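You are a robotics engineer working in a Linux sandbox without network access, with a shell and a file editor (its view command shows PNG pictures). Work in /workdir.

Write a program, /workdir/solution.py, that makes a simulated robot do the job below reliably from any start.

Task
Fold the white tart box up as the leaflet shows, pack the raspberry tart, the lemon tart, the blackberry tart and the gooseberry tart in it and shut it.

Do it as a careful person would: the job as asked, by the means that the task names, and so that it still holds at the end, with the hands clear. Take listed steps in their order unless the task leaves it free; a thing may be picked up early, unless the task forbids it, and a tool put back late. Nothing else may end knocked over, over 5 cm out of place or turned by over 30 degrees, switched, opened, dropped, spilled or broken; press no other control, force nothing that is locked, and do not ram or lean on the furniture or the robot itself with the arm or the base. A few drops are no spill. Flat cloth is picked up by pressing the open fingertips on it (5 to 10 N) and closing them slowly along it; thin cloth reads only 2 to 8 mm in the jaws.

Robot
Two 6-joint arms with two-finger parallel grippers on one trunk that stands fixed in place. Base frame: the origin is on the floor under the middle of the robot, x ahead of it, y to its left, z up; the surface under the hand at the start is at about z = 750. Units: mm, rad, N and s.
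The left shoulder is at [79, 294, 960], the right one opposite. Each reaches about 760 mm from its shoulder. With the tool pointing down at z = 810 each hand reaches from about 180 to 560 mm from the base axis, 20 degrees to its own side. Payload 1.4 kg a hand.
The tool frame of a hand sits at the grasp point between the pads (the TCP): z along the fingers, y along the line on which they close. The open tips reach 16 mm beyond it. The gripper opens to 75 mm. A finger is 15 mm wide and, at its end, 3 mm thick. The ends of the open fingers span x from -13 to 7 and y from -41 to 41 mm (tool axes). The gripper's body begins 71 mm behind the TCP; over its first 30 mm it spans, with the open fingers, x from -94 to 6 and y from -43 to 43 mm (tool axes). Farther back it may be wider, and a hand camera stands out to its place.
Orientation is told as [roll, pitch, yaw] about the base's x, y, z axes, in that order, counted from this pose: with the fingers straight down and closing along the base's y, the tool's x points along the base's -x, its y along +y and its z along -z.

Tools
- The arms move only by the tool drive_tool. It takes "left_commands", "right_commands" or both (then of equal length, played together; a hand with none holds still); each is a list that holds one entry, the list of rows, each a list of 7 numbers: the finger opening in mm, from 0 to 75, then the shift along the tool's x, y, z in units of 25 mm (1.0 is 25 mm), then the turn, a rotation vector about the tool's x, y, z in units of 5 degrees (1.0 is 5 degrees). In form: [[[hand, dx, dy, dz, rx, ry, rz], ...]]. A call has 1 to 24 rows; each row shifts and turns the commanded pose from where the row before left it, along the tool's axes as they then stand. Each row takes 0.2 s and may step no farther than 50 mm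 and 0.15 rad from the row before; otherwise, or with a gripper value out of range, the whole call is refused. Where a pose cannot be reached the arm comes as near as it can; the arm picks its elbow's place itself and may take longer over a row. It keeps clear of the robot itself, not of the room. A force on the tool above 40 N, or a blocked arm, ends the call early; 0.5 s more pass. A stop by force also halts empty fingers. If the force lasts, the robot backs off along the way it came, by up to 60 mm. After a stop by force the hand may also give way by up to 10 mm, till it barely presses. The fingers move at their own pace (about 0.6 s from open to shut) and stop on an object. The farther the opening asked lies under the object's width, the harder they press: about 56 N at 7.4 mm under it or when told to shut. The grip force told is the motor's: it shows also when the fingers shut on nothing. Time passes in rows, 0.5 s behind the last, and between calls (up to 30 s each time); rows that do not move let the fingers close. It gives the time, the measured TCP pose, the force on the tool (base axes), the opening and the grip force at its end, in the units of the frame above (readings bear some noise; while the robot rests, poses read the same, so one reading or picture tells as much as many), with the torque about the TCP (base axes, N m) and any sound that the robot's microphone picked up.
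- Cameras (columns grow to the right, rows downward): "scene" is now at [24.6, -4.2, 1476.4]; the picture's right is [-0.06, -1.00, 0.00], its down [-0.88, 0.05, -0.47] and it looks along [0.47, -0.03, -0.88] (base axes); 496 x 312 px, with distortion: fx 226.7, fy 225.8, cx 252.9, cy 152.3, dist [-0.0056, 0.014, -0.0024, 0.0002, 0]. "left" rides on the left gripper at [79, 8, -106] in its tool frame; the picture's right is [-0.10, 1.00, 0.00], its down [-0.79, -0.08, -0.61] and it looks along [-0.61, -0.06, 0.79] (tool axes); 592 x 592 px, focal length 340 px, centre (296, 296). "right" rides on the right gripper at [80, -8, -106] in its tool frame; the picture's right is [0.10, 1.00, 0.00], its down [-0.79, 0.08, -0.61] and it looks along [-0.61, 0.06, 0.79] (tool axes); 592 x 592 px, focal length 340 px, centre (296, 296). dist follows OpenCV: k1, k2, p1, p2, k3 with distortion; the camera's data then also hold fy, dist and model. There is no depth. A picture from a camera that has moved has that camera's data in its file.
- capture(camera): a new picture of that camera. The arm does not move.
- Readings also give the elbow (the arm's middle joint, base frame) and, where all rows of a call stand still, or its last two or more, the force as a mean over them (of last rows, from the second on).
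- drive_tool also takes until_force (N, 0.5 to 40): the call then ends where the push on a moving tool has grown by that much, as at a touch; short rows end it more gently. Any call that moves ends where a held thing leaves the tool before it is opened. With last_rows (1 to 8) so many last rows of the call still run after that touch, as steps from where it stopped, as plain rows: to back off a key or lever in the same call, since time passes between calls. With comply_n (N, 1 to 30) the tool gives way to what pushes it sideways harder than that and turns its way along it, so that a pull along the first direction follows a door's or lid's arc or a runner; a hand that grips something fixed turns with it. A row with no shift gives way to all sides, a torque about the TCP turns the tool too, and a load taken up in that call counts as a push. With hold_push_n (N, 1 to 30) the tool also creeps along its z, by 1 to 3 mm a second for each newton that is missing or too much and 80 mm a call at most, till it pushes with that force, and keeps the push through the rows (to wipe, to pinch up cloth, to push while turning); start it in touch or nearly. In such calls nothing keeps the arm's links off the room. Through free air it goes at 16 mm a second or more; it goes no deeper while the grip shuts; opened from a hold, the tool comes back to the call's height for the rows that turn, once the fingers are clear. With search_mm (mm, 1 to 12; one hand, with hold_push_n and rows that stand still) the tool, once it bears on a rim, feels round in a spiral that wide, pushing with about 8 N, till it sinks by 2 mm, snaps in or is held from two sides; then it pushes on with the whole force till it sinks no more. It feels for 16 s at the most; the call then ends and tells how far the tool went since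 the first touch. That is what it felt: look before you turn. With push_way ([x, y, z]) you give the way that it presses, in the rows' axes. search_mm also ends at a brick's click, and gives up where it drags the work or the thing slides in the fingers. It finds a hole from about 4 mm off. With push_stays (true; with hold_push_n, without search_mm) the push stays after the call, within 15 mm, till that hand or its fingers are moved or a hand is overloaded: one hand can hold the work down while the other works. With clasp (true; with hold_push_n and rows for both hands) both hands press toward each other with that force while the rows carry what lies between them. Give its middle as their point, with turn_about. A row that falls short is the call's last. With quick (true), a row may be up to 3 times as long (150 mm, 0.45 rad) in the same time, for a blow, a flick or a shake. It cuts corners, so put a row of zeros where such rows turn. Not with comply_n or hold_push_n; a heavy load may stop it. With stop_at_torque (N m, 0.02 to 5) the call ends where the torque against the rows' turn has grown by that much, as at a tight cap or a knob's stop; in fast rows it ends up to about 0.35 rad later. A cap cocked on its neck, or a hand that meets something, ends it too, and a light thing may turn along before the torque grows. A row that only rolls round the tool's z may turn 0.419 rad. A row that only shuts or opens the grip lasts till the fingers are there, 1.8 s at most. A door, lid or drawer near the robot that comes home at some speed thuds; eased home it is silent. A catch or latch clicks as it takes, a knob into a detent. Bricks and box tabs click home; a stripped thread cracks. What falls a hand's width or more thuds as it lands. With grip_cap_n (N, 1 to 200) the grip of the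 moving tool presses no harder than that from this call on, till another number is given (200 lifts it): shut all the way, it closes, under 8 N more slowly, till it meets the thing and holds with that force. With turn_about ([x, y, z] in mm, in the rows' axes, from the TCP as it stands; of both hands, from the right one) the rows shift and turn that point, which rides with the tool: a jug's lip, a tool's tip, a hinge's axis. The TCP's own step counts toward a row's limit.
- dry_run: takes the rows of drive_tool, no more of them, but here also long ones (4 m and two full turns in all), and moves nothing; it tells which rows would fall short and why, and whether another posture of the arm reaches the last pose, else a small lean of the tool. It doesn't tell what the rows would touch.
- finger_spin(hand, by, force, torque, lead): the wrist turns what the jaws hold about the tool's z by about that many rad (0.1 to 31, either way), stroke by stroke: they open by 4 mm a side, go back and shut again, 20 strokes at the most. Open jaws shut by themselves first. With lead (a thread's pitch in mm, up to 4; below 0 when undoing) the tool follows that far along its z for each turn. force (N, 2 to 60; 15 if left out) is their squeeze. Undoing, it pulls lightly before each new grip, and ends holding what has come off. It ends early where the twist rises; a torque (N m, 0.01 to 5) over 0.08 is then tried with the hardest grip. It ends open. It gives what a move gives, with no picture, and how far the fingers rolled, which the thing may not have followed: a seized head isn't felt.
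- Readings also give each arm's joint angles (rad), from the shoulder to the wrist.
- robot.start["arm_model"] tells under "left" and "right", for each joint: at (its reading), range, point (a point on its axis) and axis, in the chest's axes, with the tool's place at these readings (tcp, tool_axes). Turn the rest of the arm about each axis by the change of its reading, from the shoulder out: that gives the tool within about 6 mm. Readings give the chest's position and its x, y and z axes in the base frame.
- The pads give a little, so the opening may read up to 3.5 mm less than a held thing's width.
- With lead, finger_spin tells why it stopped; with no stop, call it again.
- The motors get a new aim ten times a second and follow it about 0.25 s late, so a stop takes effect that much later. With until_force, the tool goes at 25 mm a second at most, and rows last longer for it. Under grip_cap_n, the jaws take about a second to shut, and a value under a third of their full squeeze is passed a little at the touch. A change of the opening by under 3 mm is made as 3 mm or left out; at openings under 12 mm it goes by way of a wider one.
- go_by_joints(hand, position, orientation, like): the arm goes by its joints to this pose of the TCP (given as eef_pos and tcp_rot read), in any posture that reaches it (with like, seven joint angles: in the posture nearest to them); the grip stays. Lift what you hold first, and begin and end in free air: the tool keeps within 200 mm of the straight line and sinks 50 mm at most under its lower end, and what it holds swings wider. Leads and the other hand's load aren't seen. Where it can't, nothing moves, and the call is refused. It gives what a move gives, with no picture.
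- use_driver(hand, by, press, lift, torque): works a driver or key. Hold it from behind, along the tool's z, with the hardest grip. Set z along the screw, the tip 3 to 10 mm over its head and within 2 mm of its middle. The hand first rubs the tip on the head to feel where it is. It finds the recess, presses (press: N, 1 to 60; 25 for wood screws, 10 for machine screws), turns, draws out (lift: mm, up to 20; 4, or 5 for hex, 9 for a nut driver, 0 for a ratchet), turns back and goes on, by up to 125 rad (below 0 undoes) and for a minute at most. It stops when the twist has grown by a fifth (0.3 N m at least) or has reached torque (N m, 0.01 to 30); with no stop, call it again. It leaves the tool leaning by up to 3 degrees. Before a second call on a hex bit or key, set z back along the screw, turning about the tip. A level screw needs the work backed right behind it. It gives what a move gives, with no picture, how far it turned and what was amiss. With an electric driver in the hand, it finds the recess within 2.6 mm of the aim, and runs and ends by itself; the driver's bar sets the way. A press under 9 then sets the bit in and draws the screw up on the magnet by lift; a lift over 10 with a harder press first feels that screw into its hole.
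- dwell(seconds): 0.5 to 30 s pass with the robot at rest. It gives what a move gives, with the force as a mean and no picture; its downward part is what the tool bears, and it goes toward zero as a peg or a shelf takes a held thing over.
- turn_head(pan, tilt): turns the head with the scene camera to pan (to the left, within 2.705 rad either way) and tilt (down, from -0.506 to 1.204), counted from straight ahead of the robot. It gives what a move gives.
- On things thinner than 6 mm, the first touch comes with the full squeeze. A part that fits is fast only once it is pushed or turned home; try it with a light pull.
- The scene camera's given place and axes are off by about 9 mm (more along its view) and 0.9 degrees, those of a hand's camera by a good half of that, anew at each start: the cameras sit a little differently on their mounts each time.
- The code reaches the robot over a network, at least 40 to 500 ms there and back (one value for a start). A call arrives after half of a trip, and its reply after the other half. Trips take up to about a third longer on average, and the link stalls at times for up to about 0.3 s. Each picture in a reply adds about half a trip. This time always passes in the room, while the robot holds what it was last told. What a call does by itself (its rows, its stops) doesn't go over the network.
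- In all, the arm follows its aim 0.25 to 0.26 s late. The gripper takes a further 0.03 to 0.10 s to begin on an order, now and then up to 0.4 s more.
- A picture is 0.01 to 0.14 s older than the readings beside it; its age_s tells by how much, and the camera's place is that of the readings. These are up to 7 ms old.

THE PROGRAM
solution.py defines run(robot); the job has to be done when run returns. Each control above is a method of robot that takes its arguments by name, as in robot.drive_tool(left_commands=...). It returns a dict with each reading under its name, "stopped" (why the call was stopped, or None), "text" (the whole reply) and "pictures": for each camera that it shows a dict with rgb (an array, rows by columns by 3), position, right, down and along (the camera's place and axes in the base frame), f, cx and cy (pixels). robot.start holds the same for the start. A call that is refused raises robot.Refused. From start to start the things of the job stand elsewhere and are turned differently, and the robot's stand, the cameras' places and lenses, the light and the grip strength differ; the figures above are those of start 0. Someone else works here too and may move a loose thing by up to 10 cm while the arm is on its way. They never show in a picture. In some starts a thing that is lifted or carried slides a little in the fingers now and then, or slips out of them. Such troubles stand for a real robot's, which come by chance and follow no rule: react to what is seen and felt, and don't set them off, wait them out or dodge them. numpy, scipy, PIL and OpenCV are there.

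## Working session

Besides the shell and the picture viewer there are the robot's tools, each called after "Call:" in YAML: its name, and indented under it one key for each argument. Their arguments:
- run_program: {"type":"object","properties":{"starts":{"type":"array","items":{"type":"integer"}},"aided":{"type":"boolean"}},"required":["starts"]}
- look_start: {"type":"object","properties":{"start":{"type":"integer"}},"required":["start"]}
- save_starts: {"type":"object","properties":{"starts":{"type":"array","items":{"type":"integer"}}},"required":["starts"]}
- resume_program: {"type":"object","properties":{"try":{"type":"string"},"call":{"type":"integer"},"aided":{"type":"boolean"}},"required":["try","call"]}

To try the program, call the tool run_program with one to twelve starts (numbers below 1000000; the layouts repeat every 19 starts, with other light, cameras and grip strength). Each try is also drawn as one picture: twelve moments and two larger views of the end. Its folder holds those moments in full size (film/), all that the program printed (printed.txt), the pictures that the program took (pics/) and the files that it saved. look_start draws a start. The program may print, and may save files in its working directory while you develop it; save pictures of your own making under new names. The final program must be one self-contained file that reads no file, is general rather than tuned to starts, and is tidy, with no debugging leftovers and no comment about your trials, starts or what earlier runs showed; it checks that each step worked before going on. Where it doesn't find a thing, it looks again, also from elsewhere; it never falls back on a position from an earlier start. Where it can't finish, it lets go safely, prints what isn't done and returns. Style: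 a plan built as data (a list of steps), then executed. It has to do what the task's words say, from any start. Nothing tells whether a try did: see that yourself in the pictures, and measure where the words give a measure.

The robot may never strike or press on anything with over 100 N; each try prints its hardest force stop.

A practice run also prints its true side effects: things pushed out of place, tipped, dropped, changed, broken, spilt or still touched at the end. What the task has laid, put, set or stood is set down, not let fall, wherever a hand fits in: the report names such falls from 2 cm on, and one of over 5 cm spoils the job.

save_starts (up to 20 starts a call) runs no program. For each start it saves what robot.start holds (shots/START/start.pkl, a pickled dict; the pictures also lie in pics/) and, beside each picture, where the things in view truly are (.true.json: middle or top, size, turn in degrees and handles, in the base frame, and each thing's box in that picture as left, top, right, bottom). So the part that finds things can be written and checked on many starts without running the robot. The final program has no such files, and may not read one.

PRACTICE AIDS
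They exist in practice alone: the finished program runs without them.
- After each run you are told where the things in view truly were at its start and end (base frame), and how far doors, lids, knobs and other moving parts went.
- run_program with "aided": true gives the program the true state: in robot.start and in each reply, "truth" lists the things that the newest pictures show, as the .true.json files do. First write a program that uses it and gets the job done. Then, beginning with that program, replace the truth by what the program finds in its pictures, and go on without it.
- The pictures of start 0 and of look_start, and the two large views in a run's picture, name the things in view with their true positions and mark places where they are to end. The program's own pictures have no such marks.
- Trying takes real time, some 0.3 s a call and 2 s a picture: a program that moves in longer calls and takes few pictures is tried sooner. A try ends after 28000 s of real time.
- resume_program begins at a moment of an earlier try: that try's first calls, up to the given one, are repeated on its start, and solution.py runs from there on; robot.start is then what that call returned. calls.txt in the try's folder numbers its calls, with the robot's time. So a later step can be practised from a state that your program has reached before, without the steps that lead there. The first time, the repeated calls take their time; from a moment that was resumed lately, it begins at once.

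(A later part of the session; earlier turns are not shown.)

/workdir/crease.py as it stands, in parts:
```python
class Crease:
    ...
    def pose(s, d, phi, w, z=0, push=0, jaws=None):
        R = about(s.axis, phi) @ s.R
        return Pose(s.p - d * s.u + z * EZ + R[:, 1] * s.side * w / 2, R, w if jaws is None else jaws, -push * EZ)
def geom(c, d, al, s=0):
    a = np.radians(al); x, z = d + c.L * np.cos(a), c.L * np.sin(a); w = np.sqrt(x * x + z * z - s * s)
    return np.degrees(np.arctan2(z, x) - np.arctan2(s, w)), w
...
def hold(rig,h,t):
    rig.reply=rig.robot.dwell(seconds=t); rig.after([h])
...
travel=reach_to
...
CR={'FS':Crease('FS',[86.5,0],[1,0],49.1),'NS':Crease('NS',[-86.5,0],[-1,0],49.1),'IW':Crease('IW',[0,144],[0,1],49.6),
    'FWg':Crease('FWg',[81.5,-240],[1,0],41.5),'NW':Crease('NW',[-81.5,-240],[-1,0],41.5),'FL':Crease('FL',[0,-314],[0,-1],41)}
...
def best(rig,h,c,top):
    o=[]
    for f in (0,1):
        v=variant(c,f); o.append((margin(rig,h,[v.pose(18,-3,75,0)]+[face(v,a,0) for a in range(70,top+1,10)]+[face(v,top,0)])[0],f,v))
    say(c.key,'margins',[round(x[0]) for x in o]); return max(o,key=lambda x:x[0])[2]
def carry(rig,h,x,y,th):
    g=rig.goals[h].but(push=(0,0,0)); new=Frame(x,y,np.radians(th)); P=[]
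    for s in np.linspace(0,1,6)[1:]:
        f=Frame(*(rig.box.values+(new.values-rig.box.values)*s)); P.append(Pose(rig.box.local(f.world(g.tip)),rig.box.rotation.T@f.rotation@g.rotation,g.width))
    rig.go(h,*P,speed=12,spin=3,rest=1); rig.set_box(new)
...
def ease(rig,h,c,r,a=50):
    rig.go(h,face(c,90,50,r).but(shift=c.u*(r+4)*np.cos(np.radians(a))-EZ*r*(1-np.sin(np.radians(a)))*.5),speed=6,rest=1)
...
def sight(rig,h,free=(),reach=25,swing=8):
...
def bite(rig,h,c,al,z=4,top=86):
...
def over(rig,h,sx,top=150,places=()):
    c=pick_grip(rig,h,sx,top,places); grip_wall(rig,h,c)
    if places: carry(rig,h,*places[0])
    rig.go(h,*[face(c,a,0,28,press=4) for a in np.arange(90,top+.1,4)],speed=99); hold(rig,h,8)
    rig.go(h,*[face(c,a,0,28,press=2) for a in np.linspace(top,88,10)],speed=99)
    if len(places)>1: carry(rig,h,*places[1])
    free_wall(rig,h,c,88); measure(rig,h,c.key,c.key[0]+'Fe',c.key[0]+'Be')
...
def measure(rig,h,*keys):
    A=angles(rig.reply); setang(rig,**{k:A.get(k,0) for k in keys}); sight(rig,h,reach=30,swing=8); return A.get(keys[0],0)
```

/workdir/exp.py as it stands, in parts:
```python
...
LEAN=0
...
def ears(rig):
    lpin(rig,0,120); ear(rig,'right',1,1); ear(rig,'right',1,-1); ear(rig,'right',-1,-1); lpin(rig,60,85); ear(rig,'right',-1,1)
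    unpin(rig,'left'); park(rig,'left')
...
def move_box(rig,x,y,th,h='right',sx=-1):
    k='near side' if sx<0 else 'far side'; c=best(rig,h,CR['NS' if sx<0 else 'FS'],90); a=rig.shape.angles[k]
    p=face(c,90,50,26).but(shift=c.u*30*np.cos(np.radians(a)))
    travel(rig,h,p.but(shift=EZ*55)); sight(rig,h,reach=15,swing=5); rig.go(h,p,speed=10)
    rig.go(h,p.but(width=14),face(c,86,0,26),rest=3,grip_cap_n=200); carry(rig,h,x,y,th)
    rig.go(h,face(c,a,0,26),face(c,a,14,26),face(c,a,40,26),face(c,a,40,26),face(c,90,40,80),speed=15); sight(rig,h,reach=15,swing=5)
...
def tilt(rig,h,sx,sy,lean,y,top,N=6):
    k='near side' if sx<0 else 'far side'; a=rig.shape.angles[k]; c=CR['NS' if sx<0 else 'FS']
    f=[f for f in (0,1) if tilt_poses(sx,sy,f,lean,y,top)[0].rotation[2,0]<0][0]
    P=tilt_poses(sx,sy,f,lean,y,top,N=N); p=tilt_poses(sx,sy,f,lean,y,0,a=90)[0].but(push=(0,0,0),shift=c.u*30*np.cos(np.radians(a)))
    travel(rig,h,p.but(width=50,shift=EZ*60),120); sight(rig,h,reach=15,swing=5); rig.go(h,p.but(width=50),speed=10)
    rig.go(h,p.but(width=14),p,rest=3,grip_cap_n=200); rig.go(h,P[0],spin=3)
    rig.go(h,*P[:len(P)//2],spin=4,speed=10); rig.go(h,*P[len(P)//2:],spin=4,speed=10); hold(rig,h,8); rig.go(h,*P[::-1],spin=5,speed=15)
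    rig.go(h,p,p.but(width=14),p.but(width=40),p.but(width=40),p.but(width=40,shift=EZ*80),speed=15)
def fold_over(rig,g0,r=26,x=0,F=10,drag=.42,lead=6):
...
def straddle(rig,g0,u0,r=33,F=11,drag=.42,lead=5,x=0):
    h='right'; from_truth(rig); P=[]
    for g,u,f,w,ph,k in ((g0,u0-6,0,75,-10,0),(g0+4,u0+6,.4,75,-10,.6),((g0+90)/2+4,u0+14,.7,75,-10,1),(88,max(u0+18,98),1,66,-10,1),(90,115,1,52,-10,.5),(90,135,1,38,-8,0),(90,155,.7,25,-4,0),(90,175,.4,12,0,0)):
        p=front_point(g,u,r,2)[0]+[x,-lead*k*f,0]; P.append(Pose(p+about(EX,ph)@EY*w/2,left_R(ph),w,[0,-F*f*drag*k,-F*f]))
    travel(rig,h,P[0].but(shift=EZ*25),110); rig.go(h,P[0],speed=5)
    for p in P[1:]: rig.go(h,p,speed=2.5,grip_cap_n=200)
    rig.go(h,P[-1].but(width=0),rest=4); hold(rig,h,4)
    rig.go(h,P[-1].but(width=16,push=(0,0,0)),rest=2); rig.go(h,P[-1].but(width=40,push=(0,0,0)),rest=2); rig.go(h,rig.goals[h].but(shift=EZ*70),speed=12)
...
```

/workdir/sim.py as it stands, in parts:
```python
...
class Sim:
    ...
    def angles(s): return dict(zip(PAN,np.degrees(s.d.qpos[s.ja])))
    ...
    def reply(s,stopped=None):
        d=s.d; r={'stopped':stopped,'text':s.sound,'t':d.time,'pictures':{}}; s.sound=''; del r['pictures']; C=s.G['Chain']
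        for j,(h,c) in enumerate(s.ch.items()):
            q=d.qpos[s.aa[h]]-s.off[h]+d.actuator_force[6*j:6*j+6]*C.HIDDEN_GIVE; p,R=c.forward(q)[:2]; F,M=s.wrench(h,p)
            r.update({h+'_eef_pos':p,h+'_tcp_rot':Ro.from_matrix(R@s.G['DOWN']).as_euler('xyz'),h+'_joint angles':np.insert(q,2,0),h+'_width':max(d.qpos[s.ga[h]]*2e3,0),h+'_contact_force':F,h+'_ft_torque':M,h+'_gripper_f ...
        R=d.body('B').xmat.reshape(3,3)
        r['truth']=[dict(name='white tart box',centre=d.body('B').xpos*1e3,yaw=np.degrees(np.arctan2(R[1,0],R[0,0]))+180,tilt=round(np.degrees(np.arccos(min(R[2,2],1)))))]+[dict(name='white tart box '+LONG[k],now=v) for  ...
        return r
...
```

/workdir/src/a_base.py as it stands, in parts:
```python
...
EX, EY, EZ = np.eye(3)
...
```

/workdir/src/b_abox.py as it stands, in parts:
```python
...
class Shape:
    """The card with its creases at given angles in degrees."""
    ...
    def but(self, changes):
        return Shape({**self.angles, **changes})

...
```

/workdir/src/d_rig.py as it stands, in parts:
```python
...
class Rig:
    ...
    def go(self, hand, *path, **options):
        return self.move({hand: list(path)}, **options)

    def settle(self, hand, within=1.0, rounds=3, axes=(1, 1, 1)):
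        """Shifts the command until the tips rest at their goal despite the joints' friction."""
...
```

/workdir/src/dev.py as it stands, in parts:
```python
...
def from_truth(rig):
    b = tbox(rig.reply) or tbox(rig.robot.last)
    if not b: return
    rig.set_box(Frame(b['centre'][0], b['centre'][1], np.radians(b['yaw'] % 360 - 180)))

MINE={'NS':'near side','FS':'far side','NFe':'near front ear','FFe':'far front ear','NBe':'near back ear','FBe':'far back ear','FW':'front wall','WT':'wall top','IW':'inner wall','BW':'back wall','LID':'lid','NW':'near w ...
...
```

```bash
cd /workdir
cat >> crease.py <<'E'
def nick(rig,h,c,a0,t=-2.2,N=14,S=13,d0=20):
    s=0
    if a0>4: t=-.5; s=c.L*np.sin(np.radians(a0))+.5
    top=32+1.6*a0
    rig.go(h,c.pose(d0,t,75,6),speed=6,rest=2); sight(rig,h,reach=12,swing=3)
    rig.go(h,c.pose(d0,t,75,5),rest=1); rig.settle(h,1.5,2,(1,1,0))
    rig.go(h,c.pose(d0,t,75),c.pose(d0,t,75,0,N),speed=3,rest=1)
    rig.go(h,*[c.pose(d0+(w-75)/4*(s==0),t,w,0,N) for w in (72,69)],speed=99,grip_cap_n=200)
    rig.go(h,*[c.pose(d0+(w-75)/4*(s==0),t,w,0,N,0) for w in np.linspace(68,60,9)],speed=99,rest=2,grip_cap_n=S)
    w1=rig.reply[h+'_width']; d=w1-c.L*np.cos(np.radians(a0)); p=t
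    if d>5:
        rig.go(h,*[c.pose(d,p,w1,0,N,0) for p in np.arange(t,3,.6)],*[c.pose(d,*geom(c,d,a,s),0,N,0) for a in np.arange(a0+6,top+.1,2)],speed=99,rest=10+10*(s>0))
        p,w=geom(c,d,top,s)
    d=max(d,5)
    rig.go(h,c.pose(d,p,75,0,N),speed=99,rest=1,grip_cap_n=200); rig.go(h,c.pose(d,p,75,0,0),c.pose(d,p,75,8,0),c.pose(d,0,75,8,0),c.pose(d0,0,75,30,0),spin=5)
def raise_side(rig,h,sx,place=None):
    c=best(rig,h,CR['NS' if sx<0 else 'FS'],120); a=rig.shape.angles[MINE[c.key]] if hasattr(rig,'shape') else 0
    travel(rig,h,c.pose(20,0,75,30)); sight(rig,h)
    for k in range(6):
        if a>21: break
        nick(rig,h,c,a); a=measure(rig,h,c.key)
    r=bite(rig,h,c,a,top=88)
    if place: carry(rig,h,*place)
    hold(rig,h,4); ease(rig,h,c,r,50); rig.go(h,rig.goals[h].but(shift=EZ*40)); measure(rig,h,c.key)
E
./x 025 cal <<'E'
from_truth(rig)
raise_side(rig,h,1,(385,-230,-10)); over(rig,h,1,150)
raise_side(rig,h,-1); over(rig,h,-1,150,[(360,-215,-20),(390,-260,0)])
E
```

```text
runs/025_start14/ck_cal_28.pkl
FAKE FAIL ValueError('cannot convert float NaN to integer') ['raise_side:r=bite(rig,h,c,a,top=88)', 'bite:w=span(al); rig.go(h,at(al,w+6,3,w+6),speed=4,rest=2,grip_cap_n=200)', 'go:return self.move({hand: list(path)}, **options)']solution.py:895: RuntimeWarning: divide by zero encountered in scalar divide
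  span=lambda a: D/np.tan(np.radians(a))+3/np.sin(np.radians(a))
solution.py:895: RuntimeWarning: invalid value encountered in scalar add
  span=lambda a: D/np.tan(np.radians(a))+3/np.sin(np.radians(a))
```

Call:
resume_program:
  try: "025_start14"
  call: 28
  aided: true

```text
start 14: the program ran to its end; ended at 302 s after 113 calls; force stops 1, the hardest at 40 N; side effects: none; picture: runs/051_start14/film.png
truly, at the start (base frame, mm): white tart box middle [350.0, -206.0, 751.0], turned 161.0 degrees; raspberry tart middle [378.0, 179.0, 763.0], turned -114.0 degrees; white tart box inside top [349.0, -208.0, 753.0], turned 161.0 degrees; lemon tart middle [343.0, 100.0, 763.0], turned -114.0 degrees; blackberry tart middle [456.0, 145.0, 763.0], turned -114.0 degrees; gooseberry tart middle [422.0, 66.0, 763.0], turned -114.0 degrees; small baking sheet middle [400.0, 123.0, 755.0], turned -114.0 degrees; white tart box right front ear middle [284.0, -59.0, 751.0], turned to -0.0 degrees (shut 90.0, open 0.0); white tart box right side middle [245.0, -170.0, 751.0], turned to 0.0 degrees (shut 90.0, open 0.0); white tart box front wall middle [388.0, -96.0, 751.0], turned to -0.0 degrees (shut 90.0, open 0.0); white tart box wall top middle [397.0, -70.0, 751.0], turned to -0.0 degrees (shut 90.0, open 0.0); white tart box inner wall middle [406.0, -44.0, 751.0], turned to 0.0 degrees (shut 90.0, open 0.0); white tart box right back ear middle [207.0, -279.0, 751.0], turned to 0.0 degrees (shut 90.0, open 0.0); white tart box left front ear middle [493.0, -131.0, 751.0], turned to -0.0 degrees (shut 90.0, open 0.0); white tart box left side middle [455.0, -242.0, 751.0], turned to 0.0 degrees (shut 90.0, open 0.0); white tart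 box back wall middle [312.0, -316.0, 751.0], turned to -0.0 degrees (shut 90.0, open 0.0)
truly, at the end (base frame, mm): white tart box middle [394.0, -255.0, 752.0], turned -180.0 degrees; raspberry tart middle [378.0, 179.0, 763.0], turned -114.0 degrees; white tart box inside top [394.0, -257.0, 753.0], turned -180.0 degrees; lemon tart middle [343.0, 100.0, 763.0], turned -114.0 degrees; blackberry tart middle [456.0, 145.0, 763.0], turned -114.0 degrees; gooseberry tart middle [422.0, 66.0, 763.0], turned -114.0 degrees; white tart box right side middle [305.0, -255.0, 776.0], turned to 85.0 degrees (shut 90.0, open 0.0); white tart box right front ear middle [298.0, -139.0, 775.0], turned to -12.8 degrees (shut 90.0, open 0.0); white tart box front wall middle [393.0, -139.0, 752.0], turned to 1.0 degrees (shut 90.0, open 0.0); white tart box right back ear middle [300.0, -370.0, 775.0], turned to -12.8 degrees (shut 90.0, open 0.0); white tart box wall top middle [393.0, -111.0, 752.0], turned to 0.0 degrees (shut 90.0, open 0.0); white tart box inner wall middle [393.0, -83.0, 753.0], turned to -0.0 degrees (shut 90.0, open 0.0); white tart box left side middle [481.0, -255.0, 776.0], turned to 87.6 degrees (shut 90.0, open 0.0); white tart box back wall middle [394.0, -371.0, 752.0], turned to -0.1 degrees (shut 90.0, open 0.0); white tart box left front ear middle [489.0, -138.0, 776.0], turned to -15.5 degrees (shut 90.0, open 0.0); white tart box left back ear middle [489.0, -369.0, 776.0], turned to -16.0 degrees (shut 90.0, open 0.0)
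truly, parts that move: white tart box right front ear turns from 90 (shut) to 0 (open) degrees: -0 at the start, -27.8 to 0.1 on the way, -12.8 at the end; white tart box right side turns from 90 (shut) to 0 (open) degrees: 0 at the start, 0 to 147.8 on the way, 85 at the end; white tart box front wall turns from 90 (shut) to 0 (open) degrees: -0 at the start, -0 to 1.2 on the way, 1 at the end; white tart box wall top turns from 90 (shut) to 0 (open) degrees: -0 at the start, -0 to -0 on the way, 0 at the end; white tart box inner wall turns from 90 (shut) to 0 (open) degrees: 0 at the start, 0 to 0 on the way, -0 at the end; white tart box right back ear turns from 90 (shut) to 0 (open) degrees: 0 at the start, -27.8 to 0.9 on the way, -12.8 at the end; white tart box left front ear turns from 90 (shut) to 0 (open) degrees: -0 at the start, -33.6 to -0 on the way, -15.5 at the end; white tart box left side turns from 90 (shut) to 0 (open) degrees: 0 at the start, 0 to 149.6 on the way, 87.6 at the end
```

```bash
cd /workdir; V=',[678]\] e|sight' ./lg 130
```

```text
/workdir/runs/051_start14
FS margins [1, 27]
#29 r g[104,0,33] e[-2,0,1] w75 F[0,1,2] B350,-206,751,-19  
#36 r g[104,0,2] e[0,0,-0] w75 F[-3,-2,21] B350,-206,751,-19  
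#37 r g[102,0,2] e[0,1,-0] w70 F[3,1,17] B351,-206,751,-19  
#38 r g[100,0,2] e[2,1,0] w69 F[5,2,20] B351,-206,751,-19 FS1 
#39 r g[97,0,16] e[1,2,0] w64 F[3,0,18] B351,-206,751,-19 FS36 
#40 r g[97,0,16] e[1,2,0] w64 F[3,0,20] B351,-206,751,-19 FS36 
#41 r g[101,0,18] e[3,0,1] w74 F[0,-1,19] B351,-206,751,-19 FS15 
#42 r g[104,0,33] e[1,1,-3] w75 F[0,0,-2] B351,-206,752,-19 FS15 
#44 r g[104,0,9] e[1,1,0] w75 F[-4,-2,1] B351,-206,752,-19 FS15 
#47 r g[104,0,3] e[0,1,-0] w74 F[1,0,21] B351,-206,751,-19 FS15 
#48 r g[101,0,3] e[1,2,0] w69 F[6,0,18] B351,-206,751,-19 FS15 
#49 r g[96,0,3] e[4,2,0] w66 F[5,0,19] B351,-206,751,-19 FS16 
#50 r g[95,0,17] e[2,3,-1] w46 F[5,-1,15] B340,-204,751,-18 FS40 
#51 r g[95,0,17] e[1,3,-1] w44 F[4,0,13] B339,-203,751,-18 FS40 
#52 r g[101,0,21] e[5,4,2] w74 F[3,-1,11] B337,-203,751,-18 FS19 
#53 r g[104,0,33] e[2,4,-0] w75 F[1,0,-2] B335,-202,752,-18 FS19 
#55 r g[104,0,9] e[0,0,-1] w75 F[-1,-1,2] B335,-202,752,-18 FS19 
#59 r g[104,0,3] e[-0,0,-0] w75 F[0,0,21] B335,-202,751,-18 FS19 
#60 r g[101,0,3] e[-0,1,-0] w69 F[5,1,20] B336,-202,751,-18 FS20 
#61 r g[96,0,3] e[3,1,0] w68 F[5,-1,19] B335,-202,751,-18 FS22 
#62 r g[92,0,17] e[1,3,-1] w45 F[6,0,12] B319,-199,751,-16 FS41 
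#63 r g[91,0,17] e[2,3,-1] w45 F[6,1,12] B319,-199,751,-16 FS42 
#64 r g[97,0,21] e[6,3,2] w74 F[2,-1,13] B318,-198,751,-16 FS20 
#65 r g[104,0,33] e[0,1,-1] w75 F[0,1,-2] B317,-198,752,-16 FS20 
#67 r g[104,0,9] e[-0,-0,0] w75 F[0,0,1] B317,-198,752,-16 FS20 
#70 r g[104,0,3] e[-1,1,-0] w74 F[4,0,22] B317,-198,751,-16 FS20 
#71 r g[101,0,3] e[-0,1,0] w69 F[4,3,19] B318,-198,751,-16 FS20 
#72 r g[96,0,3] e[3,1,0] w69 F[5,0,20] B317,-198,751,-16 FS22 
#73 r g[91,0,17] e[1,3,-1] w44 F[5,0,11] B301,-195,751,-14 FS43 
#74 r g[90,0,17] e[2,3,-1] w44 F[6,0,12] B301,-195,751,-14 FS45 
#75 r g[97,0,21] e[5,3,2] w74 F[3,0,11] B299,-194,751,-14 FS22 
#76 r g[104,0,33] e[1,1,-1] w75 F[0,1,-3] B297,-194,752,-14 FS22 
#78 r g[105,0,4] e[-2,-0,-1] w75 F[3,1,1] B297,-194,751,-14 FS22 
#79 r g[111,0,4] e[-1,0,0] w49 F[-4,-2,1] B294,-193,752,-13 FS22 
#80 r g[104,0,30] e[-17,-0,4] w2 F[1,5,12] B293,-193,751,-13 FS85 
#81 r g[88,0,35] e[-4,1,0] w2 F[4,2,4] B293,-193,751,-14 FS88 
#82 r g[176,-8,35] e[-6,1,1] w2 F[-6,-2,2] B374,-225,753,-10 tilt1 FS88 
#83 r g[88,0,35] e[-5,2,1] w2 F[-5,-1,1] B374,-225,753,-10 tilt1 FS88 
#84 r g[111,0,32] e[-2,2,-0] w50 F[-7,-3,0] B354,-224,752,-7 FS50 
#85 r g[111,0,72] e[0,4,-2] w50 F[0,0,-3] B354,-224,752,-7 FS50 
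grip 1 41 (1, 0, 0)
#87 r g[111,0,84] e[-4,0,1] w54 F[-1,0,2] B354,-224,752,-7 FS50 
#89 r g[111,0,30] e[-1,2,1] w54 F[1,1,1] B354,-224,752,-7 FS50 
#90 r g[86,0,30] e[8,1,5] w6 F[6,1,8] B344,-224,751,-6 FS69 
#91 r g[62,0,15] e[1,-1,5] w4 F[4,0,10] B356,-229,751,-6 FBe-10 FFe-10 FS143 
#92 r g[62,0,15] e[-0,-0,3] w2 F[3,0,6] B355,-229,751,-5 FBe-34 FFe-34 FS150 
#93 r g[87,0,29] e[11,-2,5] w2 F[-3,2,10] B366,-227,752,-6 FBe-16 FFe-16 FS92 
#94 r g[87,0,29] e[10,-2,5] w2 F[-3,1,7] B364,-228,752,-6 FBe-16 FFe-16 FS91 
#95 r g[88,0,86] e[1,0,-0] w40 F[1,0,-3] B360,-228,752,-5 FBe-16 FFe-16 FS88 
NS margins [25, 12]
#97 r g[-104,0,33] e[-6,-5,0] w75 F[0,0,2] B360,-228,752,-5 FBe-16 FS88 
#102 r g[-104,0,2] e[-0,-0,0] w74 F[-7,3,23] B360,-228,751,-5 FBe-16 FS88 
#103 r g[-102,0,2] e[-0,-0,0] w68 F[-7,2,21] B359,-227,751,-5 FBe-16 FS88 
#104 r g[-100,0,2] e[-2,-1,0] w66 F[-7,2,21] B359,-227,751,-5 FBe-16 FFe-16 FS88 
#105 r g[-99,0,16] e[5,-0,-3] w43 F[1,1,15] B360,-227,751,-5 FBe-16 FFe-16 FS88 NS12 
#106 r g[-99,0,16] e[20,5,-11] w0 F[1,0,8] B356,-223,751,-5 FBe-16 FFe-16 FS88 NS12 
#107 r g[-104,0,18] e[-7,3,2] w74 F[-1,3,19] B357,-223,751,-5 FBe-16 FFe-16 FS88 NS12 
#108 r g[-104,0,33] e[0,-0,-2] w75 F[1,0,-1] B357,-224,752,-5 FBe-16 FFe-16 FS88 NS12 
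#110 r g[-104,0,9] e[-0,-2,-1] w75 F[0,-2,2] B357,-224,752,-5 FBe-16 FS88 NS12 
#115 r g[-104,0,3] e[-1,-1,0] w74 F[-7,2,25] B357,-224,751,-5 FBe-16 FS88 NS12 
#116 r g[-101,0,3] e[-1,-1,0] w69 F[-6,1,26] B357,-223,751,-5 FBe-16 FS88 NS12 
#117 r g[-96,0,3] e[-4,-1,0] w65 F[-9,4,26] B357,-223,751,-5 FBe-16 FFe-16 FS88 NS13 
#118 r g[-99,-2,17] e[0,0,0] w52 F[-1,0,3] B363,-224,751,-5 FBe-16 FFe-16 FS88 NS37 stopped in row 24 (right hand): the force on the tool passed its l
#119 r g[-103,0,21] e[-3,2,1] w74 F[-3,0,20] B363,-224,751,-5 FBe-16 FFe-16 FS88 NS21 
#120 r g[-104,0,33] e[5,2,-3] w75 F[0,0,-2] B363,-224,752,-5 FBe-16 FFe-16 FS88 NS21 
#122 r g[-105,0,4] e[1,-1,-1] w75 F[-3,0,10] B363,-224,751,-5 FBe-16 FFe-16 FS88 NS21 
#123 r g[-111,0,4] e[7,0,-1] w50 F[3,0,4] B367,-225,751,-5 FFe-16 FS88 NS23 
#124 r g[-105,0,30] e[12,-3,0] w2 F[-2,-1,2] B361,-224,752,-4 FBe-16 FFe-16 FS88 NS86 
#125 r g[-89,0,35] e[3,-1,-1] w2 F[-3,-1,1] B366,-224,754,-5 tilt1 BW1 FBe-16 FFe-16 FS88 NS88 
#126 r g[-89,0,35] e[3,-1,-1] w2 F[-3,-2,1] B366,-224,754,-6 tilt1 BW1 FBe-16 FFe-16 FS88 NS88 
#127 r g[-112,0,33] e[4,-0,-2] w49 F[3,2,-2] B387,-230,752,-8 FBe-16 FS88 NS50 
#128 r g[-112,0,73] e[7,1,-2] w49 F[0,1,-2] B387,-230,752,-8 FFe-16 FS88 NS50 
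grip -1 31 (0, 40, 45)
#130 r g[-111,45,84] e[-2,-2,-5] w56 F[0,0,1] B387,-230,752,-8 FBe-16 FFe-16 FS88 NS50 
#132 r g[-111,45,30] e[0,2,-2] w56 F[-1,-1,2] B387,-230,752,-8 FBe-16 FFe-16 FS88 NS50 
#133 r g[-86,45,30] e[6,8,3] w2 F[-4,1,10] B396,-224,751,-8 FBe-16 FFe-16 FS88 NS88 
#134 r g[-111,69,30] e[9,7,3] w2 F[2,-1,2] B366,-215,752,-18 FBe-16 FFe-16 FS88 NS86 
#135 r g[-62,45,15] e[8,9,4] w3 F[4,0,15] B365,-214,751,-19 FBe-16 FFe-16 FS88 NBe-8 NFe-8 NS143 
#136 r g[-62,45,15] e[6,8,2] w2 F[2,1,11] B361,-214,751,-18 FBe-16 FFe-16 FS88 NBe-28 NFe-28 NS148 
#137 r g[-87,45,29] e[-4,10,4] w2 F[0,-3,9] B352,-209,753,-18 tilt1 BW-1 FBe-16 FFe-16 FS88 FW1 NBe-13 NFe-13 NS89 
#138 r g[-54,-20,29] e[4,12,3] w2 F[-2,2,6] B394,-255,752,0 tilt1 FBe-16 FFe-16 FS88 FW1 NBe-13 NFe-13 NS85 
#139 r g[-87,45,29] e[8,10,3] w2 F[-2,1,6] B394,-255,752,0 tilt1 FBe-16 FFe-16 FS88 FW1 NBe-13 NFe-13 NS85 
#140 r g[-88,45,86] e[5,4,-0] w40 F[0,2,-2] B394,-255,752,0 FBe-16 FFe-16 FS88 FW1 NBe-13 NFe-13 NS85 
```

```bash
cd /workdir
ls runs/051*/ck_at_14*; ./x 051 140 <<'E'
global LEAN
from_truth(rig); rig.shape=Shape({'near side':85,'far side':88,'near front ear':-13,'near back ear':-13,'far front ear':-16,'far back ear':-16})
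ears(rig); measure(rig,h,'NFe','FFe','NBe','FBe'); move_box(rig,390,-275,5); tilt(rig,h,-1,1,40,20,78); measure(rig,h,'FW')
E
```

```text
runs/051_start14/ck_at_140.pkl
runs/051_start14/ck_at_140.pkl
fake ok
```

Call:
resume_program:
  try: "051_start14"
  call: 140
  aided: true

```text
start 14: the program ran to its end; ended at 484 s after 60 calls; force stops 1, the hardest at 40 N; side effects: none; picture: runs/052_start14/film.png
truly, at the start (base frame, mm): white tart box middle [350.0, -206.0, 751.0], turned 161.0 degrees; raspberry tart middle [378.0, 179.0, 763.0], turned -114.0 degrees; white tart box inside top [349.0, -208.0, 753.0], turned 161.0 degrees; lemon tart middle [343.0, 100.0, 763.0], turned -114.0 degrees; blackberry tart middle [456.0, 145.0, 763.0], turned -114.0 degrees; gooseberry tart middle [422.0, 66.0, 763.0], turned -114.0 degrees; small baking sheet middle [400.0, 123.0, 755.0], turned -114.0 degrees; white tart box right front ear middle [284.0, -59.0, 751.0], turned to -0.0 degrees (shut 90.0, open 0.0); white tart box right side middle [245.0, -170.0, 751.0], turned to 0.0 degrees (shut 90.0, open 0.0); white tart box front wall middle [388.0, -96.0, 751.0], turned to -0.0 degrees (shut 90.0, open 0.0); white tart box wall top middle [397.0, -70.0, 751.0], turned to -0.0 degrees (shut 90.0, open 0.0); white tart box inner wall middle [406.0, -44.0, 751.0], turned to 0.0 degrees (shut 90.0, open 0.0); white tart box right back ear middle [207.0, -279.0, 751.0], turned to 0.0 degrees (shut 90.0, open 0.0); white tart box left front ear middle [493.0, -131.0, 751.0], turned to -0.0 degrees (shut 90.0, open 0.0); white tart box left side middle [455.0, -242.0, 751.0], turned to 0.0 degrees (shut 90.0, open 0.0); white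 tart box back wall middle [312.0, -316.0, 751.0], turned to -0.0 degrees (shut 90.0, open 0.0)
truly, at the end (base frame, mm): white tart box middle [389.0, -274.0, 752.0], turned -173.0 degrees; raspberry tart middle [378.0, 179.0, 763.0], turned -114.0 degrees; white tart box inside top [390.0, -276.0, 753.0], turned -173.0 degrees; lemon tart middle [343.0, 100.0, 763.0], turned -114.0 degrees; blackberry tart middle [456.0, 145.0, 763.0], turned -114.0 degrees; gooseberry tart middle [422.0, 66.0, 763.0], turned -114.0 degrees; white tart box right side middle [302.0, -284.0, 776.0], turned to 86.9 degrees (shut 90.0, open 0.0); white tart box right front ear middle [320.0, -189.0, 778.0], turned to 82.4 degrees (shut 90.0, open 0.0); white tart box front wall middle [377.0, -163.0, 766.0], turned to 34.9 degrees (shut 90.0, open 0.0); white tart box wall top middle [374.0, -140.0, 782.0], turned to 1.0 degrees (shut 90.0, open 0.0); white tart box inner wall middle [371.0, -118.0, 798.0], turned to 0.2 degrees (shut 90.0, open 0.0); white tart box left front ear middle [438.0, -175.0, 779.0], turned to 81.5 degrees (shut 90.0, open 0.0); white tart box back wall middle [403.0, -390.0, 751.0], turned to -0.0 degrees (shut 90.0, open 0.0); white tart box left side middle [478.0, -264.0, 776.0], turned to 84.9 degrees (shut 90.0, open 0.0); white tart box left back ear middle [461.0, -358.0, 778.0], turned to 82.3 degrees (shut 90.0, open 0.0); white tart box right lid wing middle [315.0, -515.0, 752.0], turned to 0.5 degrees (shut 90.0, open 0.0)
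truly, parts that move: white tart box right front ear turns from 90 (shut) to 0 (open) degrees: -0 at the start, -27.8 to 139.6 on the way, 82.4 at the end; white tart box right side turns from 90 (shut) to 0 (open) degrees: 0 at the start, 0 to 147.8 on the way, 86.9 at the end; white tart box front wall turns from 90 (shut) to 0 (open) degrees: -0 at the start, -3.7 to 66 on the way, 34.9 at the end; white tart box wall top turns from 90 (shut) to 0 (open) degrees: -0 at the start, -0.1 to 1 on the way, 1 at the end; white tart box inner wall turns from 90 (shut) to 0 (open) degrees: 0 at the start, 0 to 1.8 on the way, 0.2 at the end; white tart box right back ear turns from 90 (shut) to 0 (open) degrees: 0 at the start, -27.8 to 138.5 on the way, 81.5 at the end; white tart box left front ear turns from 90 (shut) to 0 (open) degrees: -0 at the start, -33.6 to 139.5 on the way, 81.5 at the end; white tart box left side turns from 90 (shut) to 0 (open) degrees: 0 at the start, 0 to 149.6 on the way, 84.9 at the end
```

```bash
cd /workdir; V='sight|margin' S='s/ M\[[^ ]*//g; s/ r\[[^ ]*//g; s/ G[0-9]+//g; s/\.[0-9]([],])/\1/g; s/ l g[^r]*r g/ r g/' W=170 ./lg 62
```

```text
/workdir/runs/052_start14
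#143 r g[68,108,90] e[1,0,1] w49 F[-7,-2,0] B394,-255,752,0 FBe-16 FFe-16 FS88 NFe-13 NS85 
#144 r g[96,120,78] e[1,0,3] w49 F[0,-1,2] B394,-255,752,0 FBe-16 FFe-16 FS88 NFe-13 NS85 
#146 r g[96,120,33] e[0,0,1] w49 F[-1,0,2] B394,-255,752,0 FBe-16 FFe-16 FS88 NFe-13 NS85 
#147 r g[86,120,33] e[3,0,0] w2 F[0,0,-1] B395,-255,752,0 FBe-16 FS91 NFe-13 NS85 
#148 r g[58,75,33] e[0,0,0] w2 F[-5,-2,0] B395,-255,752,0 FBe-16 FFe113 FS92 FW-1 NFe-13 NS85 
#149 r g[66,63,33] e[1,-0,-0] w2 F[6,3,2] B395,-255,752,0 FBe-16 FFe138 FS92 NFe-13 NS85 
#150 r g[66,63,33] e[2,-1,-0] w2 F[4,2,-1] B395,-255,752,0 FBe-16 FFe140 FS92 NFe-13 NS85 
#151 r g[55,94,73] e[2,0,-1] w30 F[1,0,-2] B395,-255,752,0 FBe-16 FFe82 FS89 NFe-13 NS85 
#152 r g[96,-120,78] e[-1,-4,0] w49 F[0,1,2] B395,-255,752,0 FBe-16 FFe82 FS89 NFe-13 
#154 r g[96,-120,33] e[2,-2,0] w49 F[-1,-1,2] B395,-255,752,0 FBe-16 FFe82 FS89 NFe-13 
#155 r g[86,-120,33] e[6,-3,-0] w2 F[7,0,0] B396,-255,752,1 FFe82 FS92 NFe-13 
#156 r g[58,-75,33] e[3,-2,-2] w2 F[5,0,0] B395,-256,752,0 FBe114 FFe82 FS91 NBe-13 NFe-13 NS85 
#157 r g[66,-63,33] e[4,-2,-2] w2 F[1,0,-2] B395,-256,752,0 FBe139 FFe82 FS91 NBe-13 NFe-13 NS85 
#158 r g[66,-63,33] e[4,-1,-3] w2 F[5,0,-1] B395,-256,752,0 FBe140 FFe82 FS91 NBe-13 NFe-13 NS85 
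#159 r g[55,-94,73] e[3,-1,-0] w30 F[0,0,-2] B394,-256,752,0 FBe82 FFe82 FS89 NBe-13 NFe-13 
#160 r g[-96,-120,78] e[-3,-0,-2] w50 F[0,0,2] B394,-256,752,0 FFe82 NBe-13 NFe-13 NS85 
#162 r g[-96,-120,33] e[1,-0,-3] w50 F[-1,1,3] B394,-256,752,0 FFe82 NBe-13 NFe-13 NS85 
#163 r g[-86,-120,33] e[0,-0,-2] w2 F[-5,0,1] B393,-256,752,0 FFe82 NFe-13 NS90 
#164 r g[-58,-75,33] e[2,0,-1] w2 F[4,2,2] B395,-256,752,0 FBe82 FFe82 FS89 FW-2 IW1 NBe113 NFe-13 NS88 
#165 r g[-66,-63,33] e[3,2,-1] w2 F[1,1,-3] B395,-256,753,1 tilt1 FBe82 FFe82 FS89 FW-4 IW2 NBe138 NFe-13 NS88 
#166 r g[-66,-63,33] e[4,1,-1] w2 F[1,2,-2] B396,-256,753,1 tilt1 FBe82 FFe82 FS89 FW-4 IW2 NBe138 NFe-13 NS88 
#167 r g[-55,-94,73] e[2,0,-2] w30 F[0,1,-2] B397,-257,752,1 FBe82 FFe82 FW-2 NBe82 NFe-13 NS88 
#168 l g[-9,183,44] e[-1,-0,3] w0 F[1,-2,-4] B397,-257,752,1 FBe82 FFe82 FW-1 NBe82 NFe-13 NS88 
#169 l g[60,176,24] e[-6,2,3] w0 F[-7,3,1] B397,-257,752,1 FBe82 FFe82 FW-1 NBe82 NFe-13 NS88 
#170 l g[60,176,4] e[-0,1,-2] w0 F[-6,2,9] B397,-257,752,1 FBe82 FFe82 FW-1 NBe82 NS88 
#171 r g[-96,120,78] e[2,0,-0] w49 F[0,0,2] B397,-257,752,1 FFe82 FS89 FW-1 NBe82 NFe-13 NS88 
#173 r g[-96,120,33] e[2,-0,-1] w49 F[-1,-1,3] B397,-257,752,1 FFe82 FS89 FW-1 NBe82 NFe-13 NS88 
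#174 r g[-86,120,33] e[2,0,-0] w2 F[-4,-2,0] B397,-256,752,1 FFe82 FS89 FW-1 NBe82 NS89 
#175 r g[-58,75,33] e[4,-1,-1] w2 F[5,2,-1] B398,-257,752,1 FBe82 FFe82 FS89 NBe82 NFe114 NS89 
#176 r g[-66,63,33] e[4,-2,-2] w2 F[3,0,1] B398,-257,752,1 FBe82 FFe82 FS89 NBe82 NFe139 NS88 
#177 r g[-66,63,33] e[3,-2,-2] w2 F[2,0,0] B398,-257,752,1 FBe82 FFe82 FS89 NBe82 NFe140 NS89 
#178 r g[-55,94,73] e[3,-1,-3] w30 F[0,0,-3] B396,-256,752,1 FBe82 FFe82 FS89 NBe82 NFe82 NS88 
#179 l g[64,170,64] e[-0,-1,0] w0 F[1,0,-3] B396,-256,752,1 FBe82 FFe82 FS89 NBe82 NFe82 NS88 
#180 l g[-161,660,180] e[-2,1,1] w75 F[-3,-1,-3] B396,-256,752,1 FBe82 FFe82 FS89 NBe82 NFe82 NS88 
#182 r g[-89,0,82] e[0,-1,-1] w49 F[-1,1,2] B396,-256,752,1 FBe82 FFe82 FS89 NBe82 NFe82 NS88 
#184 r g[-89,0,28] e[1,-1,-1] w49 F[0,1,2] B396,-256,752,1 FBe82 FFe82 FS89 NBe82 NFe82 NS88 
#185 r g[-88,0,27] e[0,-1,-2] w2 F[3,0,1] B402,-258,751,1 FBe82 FFe82 FS89 NBe82 NFe82 NS86 
#186 r g[-107,-23,27] e[4,1,-0] w2 F[3,2,1] B388,-271,752,5 FBe82 FFe82 FS89 NBe82 NFe82 NS85 
#187 r g[-87,0,82] e[4,0,-1] w40 F[0,1,-2] B385,-271,752,5 FBe82 FFe82 FS89 NBe82 NFe82 NS85 
#189 r g[-89,20,84] e[-0,0,-1] w50 F[1,1,1] B385,-271,752,5 FBe82 FFe82 FS89 NBe82 NFe82 NS85 
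#191 r g[-89,20,24] e[2,1,-2] w50 F[1,1,2] B385,-271,752,5 FBe82 FFe82 FS89 NBe82 NFe82 NS85 
#192 r g[-89,20,24] e[4,2,-3] w2 F[2,0,0] B390,-271,752,5 FBe82 FFe82 FS89 NBe82 NFe82 NS88 
#193 r g[-84,20,24] e[9,-0,-3] w2 F[-3,1,3] B399,-273,752,5 FBe82 FFe82 FS89 NBe82 NFe82 NS92 
#194 r g[-84,47,62] e[15,11,-2] w2 F[-2,-3,10] B402,-243,801,4 tilt32 BW-2 FBe82 FFe82 FS88 FW32 NBe82 NFe88 NS92 WT1 
#195 r g[-84,99,76] e[12,0,4] w2 F[1,4,20] B394,-206,839,2 tilt66 BW-2 FBe82 FFe86 FS85 FW66 NBe82 NFe89 NS91 WT1 
#196 r g[-84,99,76] e[12,0,4] w2 F[2,3,19] B394,-208,838,1 tilt66 BW-2 FBe82 FFe86 FS85 FW66 NBe82 NFe88 NS90 WT1 
#197 r g[-84,31,45] e[5,-3,-4] w2 F[0,0,3] B391,-268,767,3 tilt7 BW-2 FBe82 FFe82 FS85 FW35 NBe82 NFe86 NS90 WT1 
#198 r g[-84,20,24] e[10,-4,-3] w2 F[-3,2,9] B400,-277,752,5 FBe82 FFe82 FS85 FW35 NBe82 NFe88 NS92 WT1 
#199 r g[-89,20,104] e[5,0,-1] w40 F[0,2,-2] B389,-274,752,7 FBe82 FFe82 FS85 FW35 NBe82 NFe82 NS87 WT1 
```

```bash
cd /workdir; ./x 052 199 <<'E'
global LEAN
LEAN=20; from_truth(rig); fold_over(rig,36,F=12)
A=angles(rig.reply); straddle(rig,A.get('FW',52),A.get('WT',15)+A.get('IW',66)); measure(rig,h,'FW','WT','IW')
E
```

```text
runs/052_start14/ck_at_199.pkl
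fake ok
```

Call:
resume_program:
  try: "052_start14"
  call: 199
  aided: true

```text
start 14: the program ran to its end; ended at 556 s after 29 calls; force stops 0; side effects: none; picture: runs/053_start14/film.png
truly, at the start (base frame, mm): white tart box middle [350.0, -206.0, 751.0], turned 161.0 degrees; raspberry tart middle [378.0, 179.0, 763.0], turned -114.0 degrees; white tart box inside top [349.0, -208.0, 753.0], turned 161.0 degrees; lemon tart middle [343.0, 100.0, 763.0], turned -114.0 degrees; blackberry tart middle [456.0, 145.0, 763.0], turned -114.0 degrees; gooseberry tart middle [422.0, 66.0, 763.0], turned -114.0 degrees; small baking sheet middle [400.0, 123.0, 755.0], turned -114.0 degrees; white tart box right front ear middle [284.0, -59.0, 751.0], turned to -0.0 degrees (shut 90.0, open 0.0); white tart box right side middle [245.0, -170.0, 751.0], turned to 0.0 degrees (shut 90.0, open 0.0); white tart box front wall middle [388.0, -96.0, 751.0], turned to -0.0 degrees (shut 90.0, open 0.0); white tart box wall top middle [397.0, -70.0, 751.0], turned to -0.0 degrees (shut 90.0, open 0.0); white tart box inner wall middle [406.0, -44.0, 751.0], turned to 0.0 degrees (shut 90.0, open 0.0); white tart box right back ear middle [207.0, -279.0, 751.0], turned to 0.0 degrees (shut 90.0, open 0.0); white tart box left front ear middle [493.0, -131.0, 751.0], turned to -0.0 degrees (shut 90.0, open 0.0); white tart box left side middle [455.0, -242.0, 751.0], turned to 0.0 degrees (shut 90.0, open 0.0); white tart box back wall middle [312.0, -316.0, 751.0], turned to -0.0 degrees (shut 90.0, open 0.0)
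truly, at the end (base frame, mm): white tart box middle [405.0, -375.0, 752.0], turned -169.0 degrees; raspberry tart middle [378.0, 179.0, 763.0], turned -114.0 degrees; white tart box inside top [406.0, -377.0, 753.0], turned -169.0 degrees; lemon tart middle [343.0, 100.0, 763.0], turned -114.0 degrees; blackberry tart middle [456.0, 145.0, 763.0], turned -114.0 degrees; gooseberry tart middle [422.0, 66.0, 763.0], turned -114.0 degrees; white tart box inner wall middle [381.0, -248.0, 813.0], turned to 51.3 degrees (shut 90.0, open 0.0); white tart box wall top middle [381.0, -247.0, 786.0], turned to 6.4 degrees (shut 90.0, open 0.0); white tart box left front ear middle [448.0, -273.0, 779.0], turned to 81.9 degrees (shut 90.0, open 0.0); white tart box right front ear middle [329.0, -295.0, 779.0], turned to 81.1 degrees (shut 90.0, open 0.0); white tart box left side middle [493.0, -359.0, 776.0], turned to 83.4 degrees (shut 90.0, open 0.0); white tart box right side middle [318.0, -392.0, 776.0], turned to 84.1 degrees (shut 90.0, open 0.0); white tart box left back ear middle [483.0, -454.0, 779.0], turned to 82.1 degrees (shut 90.0, open 0.0); white tart box right back ear middle [362.0, -478.0, 779.0], turned to 81.3 degrees (shut 90.0, open 0.0); white tart box back wall middle [427.0, -489.0, 751.0], turned to -0.0 degrees (shut 90.0, open 0.0); tart box leaflet middle [711.0, -149.0, 883.0], turned -78.0 degrees
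truly, parts that move: white tart box right front ear turns from 90 (shut) to 0 (open) degrees: -0 at the start, -12.8 to 139.6 on the way, 81.1 at the end; white tart box right side turns from 90 (shut) to 0 (open) degrees: 0 at the start, 0 to 92 on the way, 84.1 at the end; white tart box front wall turns from 90 (shut) to 0 (open) degrees: -0 at the start, -3.7 to 86.9 on the way, 41.1 at the end; white tart box wall top turns from 90 (shut) to 0 (open) degrees: -0 at the start, -0.1 to 17.9 on the way, 6.4 at the end; white tart box inner wall turns from 90 (shut) to 0 (open) degrees: 0 at the start, 0 to 84.8 on the way, 51.3 at the end; white tart box right back ear turns from 90 (shut) to 0 (open) degrees: 0 at the start, -12.8 to 138.5 on the way, 81.3 at the end; white tart box left front ear turns from 90 (shut) to 0 (open) degrees: -0 at the start, -15.5 to 139.5 on the way, 81.9 at the end; white tart box left side turns from 90 (shut) to 0 (open) degrees: 0 at the start, 0 to 91.6 on the way, 83.4 at the end
```

```bash
cd /workdir; V='sight|margin' S='s/ M\[[^ ]*//g; s/ r\[[^ ]*//g; s/\.[0-9]([],])/\1/g; s/ [FN]Be8.//g' W=190 ./lg 62
```

```text
/workdir/runs/053_start14
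#200 r g[0,197,78] e[-1,-1,-0] w60 F[0,-1,2] G0 B389,-274,752,7 FFe82 FS85 FW35 NFe82 NS87 WT1 
#201 r g[0,158,50] e[1,0,-2] w60 F[4,4,-2] G0 B389,-274,752,7 FFe82 FS85 FW35 NFe82 NS87 WT1 
#202 r g[0,138,68] e[2,-3,1] w2 F[3,5,-2] G53 B389,-282,755,6 tilt2 BW1 FFe82 FS85 FW43 IW5 NFe83 NS86 WT4 
#203 r g[0,90,74] e[4,-3,-3] w2 F[-1,1,4] G53 B394,-285,752,7 FFe84 FS84 FW60 IW55 NFe85 NS85 WT15 
#204 r g[0,61,69] e[5,-0,-2] w2 F[-3,6,16] G53 B395,-289,752,8 FFe87 FS84 FW76 IW61 NFe87 NS84 WT16 
#205 r g[0,61,69] e[5,-0,-2] w2 F[-1,6,15] G53 B395,-289,751,8 FFe87 FS84 FW76 IW61 NFe87 NS84 WT16 
#206 r g[0,52,60] e[5,-10,-11] w18 F[2,-1,9] G15 B395,-289,751,8 FFe89 FS84 FW87 IW85 NFe89 NS84 WT18 
#207 r g[0,44,50] e[4,-33,-21] w30 F[1,-1,0] G0 B395,-290,752,8 FFe83 FS83 FW48 IW52 NFe83 NS84 WT5 
#208 r g[0,40,44] e[-8,-19,-11] w41 F[4,-1,-2] G0 B395,-290,752,8 FFe82 FS83 FW48 IW51 NFe82 NS84 WT5 
#209 r g[0,45,41] e[-12,-0,-7] w43 F[-5,-1,0] G0 B395,-290,752,8 FFe82 FS83 FW48 IW51 NFe82 NS84 WT5 
#210 r g[0,51,34] e[-12,2,-8] w43 F[-1,-1,3] G0 B394,-286,752,7 FFe82 FS83 FW43 IW51 NFe81 NS84 WT5 
#211 r g[0,51,34] e[-12,2,-8] w43 F[-1,-1,3] G0 B394,-286,752,7 FFe82 FS83 FW42 IW51 NFe81 NS84 WT5 
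#212 r g[0,87,68] e[3,-1,-0] w43 F[5,0,-1] G0 B394,-285,752,7 FFe82 FS83 FW42 IW48 NFe81 NS84 WT5 
#213 r g[0,97,98] e[8,1,-1] w43 F[0,-1,-2] G0 B395,-282,752,7 FFe82 FS83 FW41 IW46 NFe81 NS84 WT4 
#214 r g[0,174,91] e[1,0,1] w75 F[0,-1,2] G0 B395,-282,752,7 FFe82 FS83 FW41 IW46 NFe81 NS84 WT4 
#215 r g[0,174,66] e[1,-0,0] w75 F[0,0,2] G0 B395,-282,752,7 FFe82 FS83 FW41 IW46 NFe81 NS84 WT4 
#216 r g[0,161,68] e[-0,-2,-3] w75 F[3,2,-2] G0 B395,-292,752,8 FFe82 FS83 FW43 IW46 NFe81 NS84 WT5 
#217 r g[0,121,73] e[-9,-10,-5] w75 F[0,1,-2] G0 B399,-336,752,10 FFe82 FS83 FW45 IW48 NFe81 NS84 WT5 
#218 r g[0,86,50] e[-13,-14,-6] w66 F[0,2,3] G0 B405,-375,752,11 FFe82 FS83 FW41 IW52 NFe81 NS84 WT6 
#219 r g[0,82,40] e[-12,-6,-6] w52 F[-1,0,2] G0 B405,-375,752,11 FFe82 FS83 FW41 IW51 NFe81 NS84 WT6 
#220 r g[0,82,32] e[-11,1,-7] w38 F[-1,1,2] G0 B405,-375,752,11 FFe82 FS83 FW41 IW51 NFe81 NS84 WT6 
#221 r g[0,83,24] e[-8,-1,-5] w25 F[2,2,-1] G0 B405,-375,752,11 FFe82 FS83 FW41 IW51 NFe81 NS84 WT6 
#222 r g[0,86,18] e[-3,-1,-3] w12 F[0,0,2] G0 B405,-375,752,11 FFe82 FS83 FW41 IW51 NFe81 NS84 WT6 
#223 r g[0,86,18] e[-4,-0,-4] w0 F[2,2,0] G36 B405,-375,752,11 FFe82 FS83 FW41 IW51 NFe81 NS84 WT6 
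#224 r g[0,86,18] e[-4,-0,-4] w0 F[1,1,0] G37 B405,-375,752,11 FFe82 FS83 FW41 IW51 NFe81 NS84 WT6 
#225 r g[0,86,18] e[-0,0,-2] w16 F[1,0,-2] G0 B405,-375,752,11 FFe82 FS83 FW41 IW51 NFe81 NS84 WT6 
#226 r g[0,86,18] e[1,0,-1] w40 F[4,1,-3] G0 B405,-375,752,11 FFe82 FS83 FW41 IW51 NFe81 NS84 WT6 
#227 r g[0,86,88] e[4,2,1] w40 F[1,-1,-2] G0 B405,-375,752,11 FFe82 FS83 FW41 IW51 NFe81 NS84 WT6 
```

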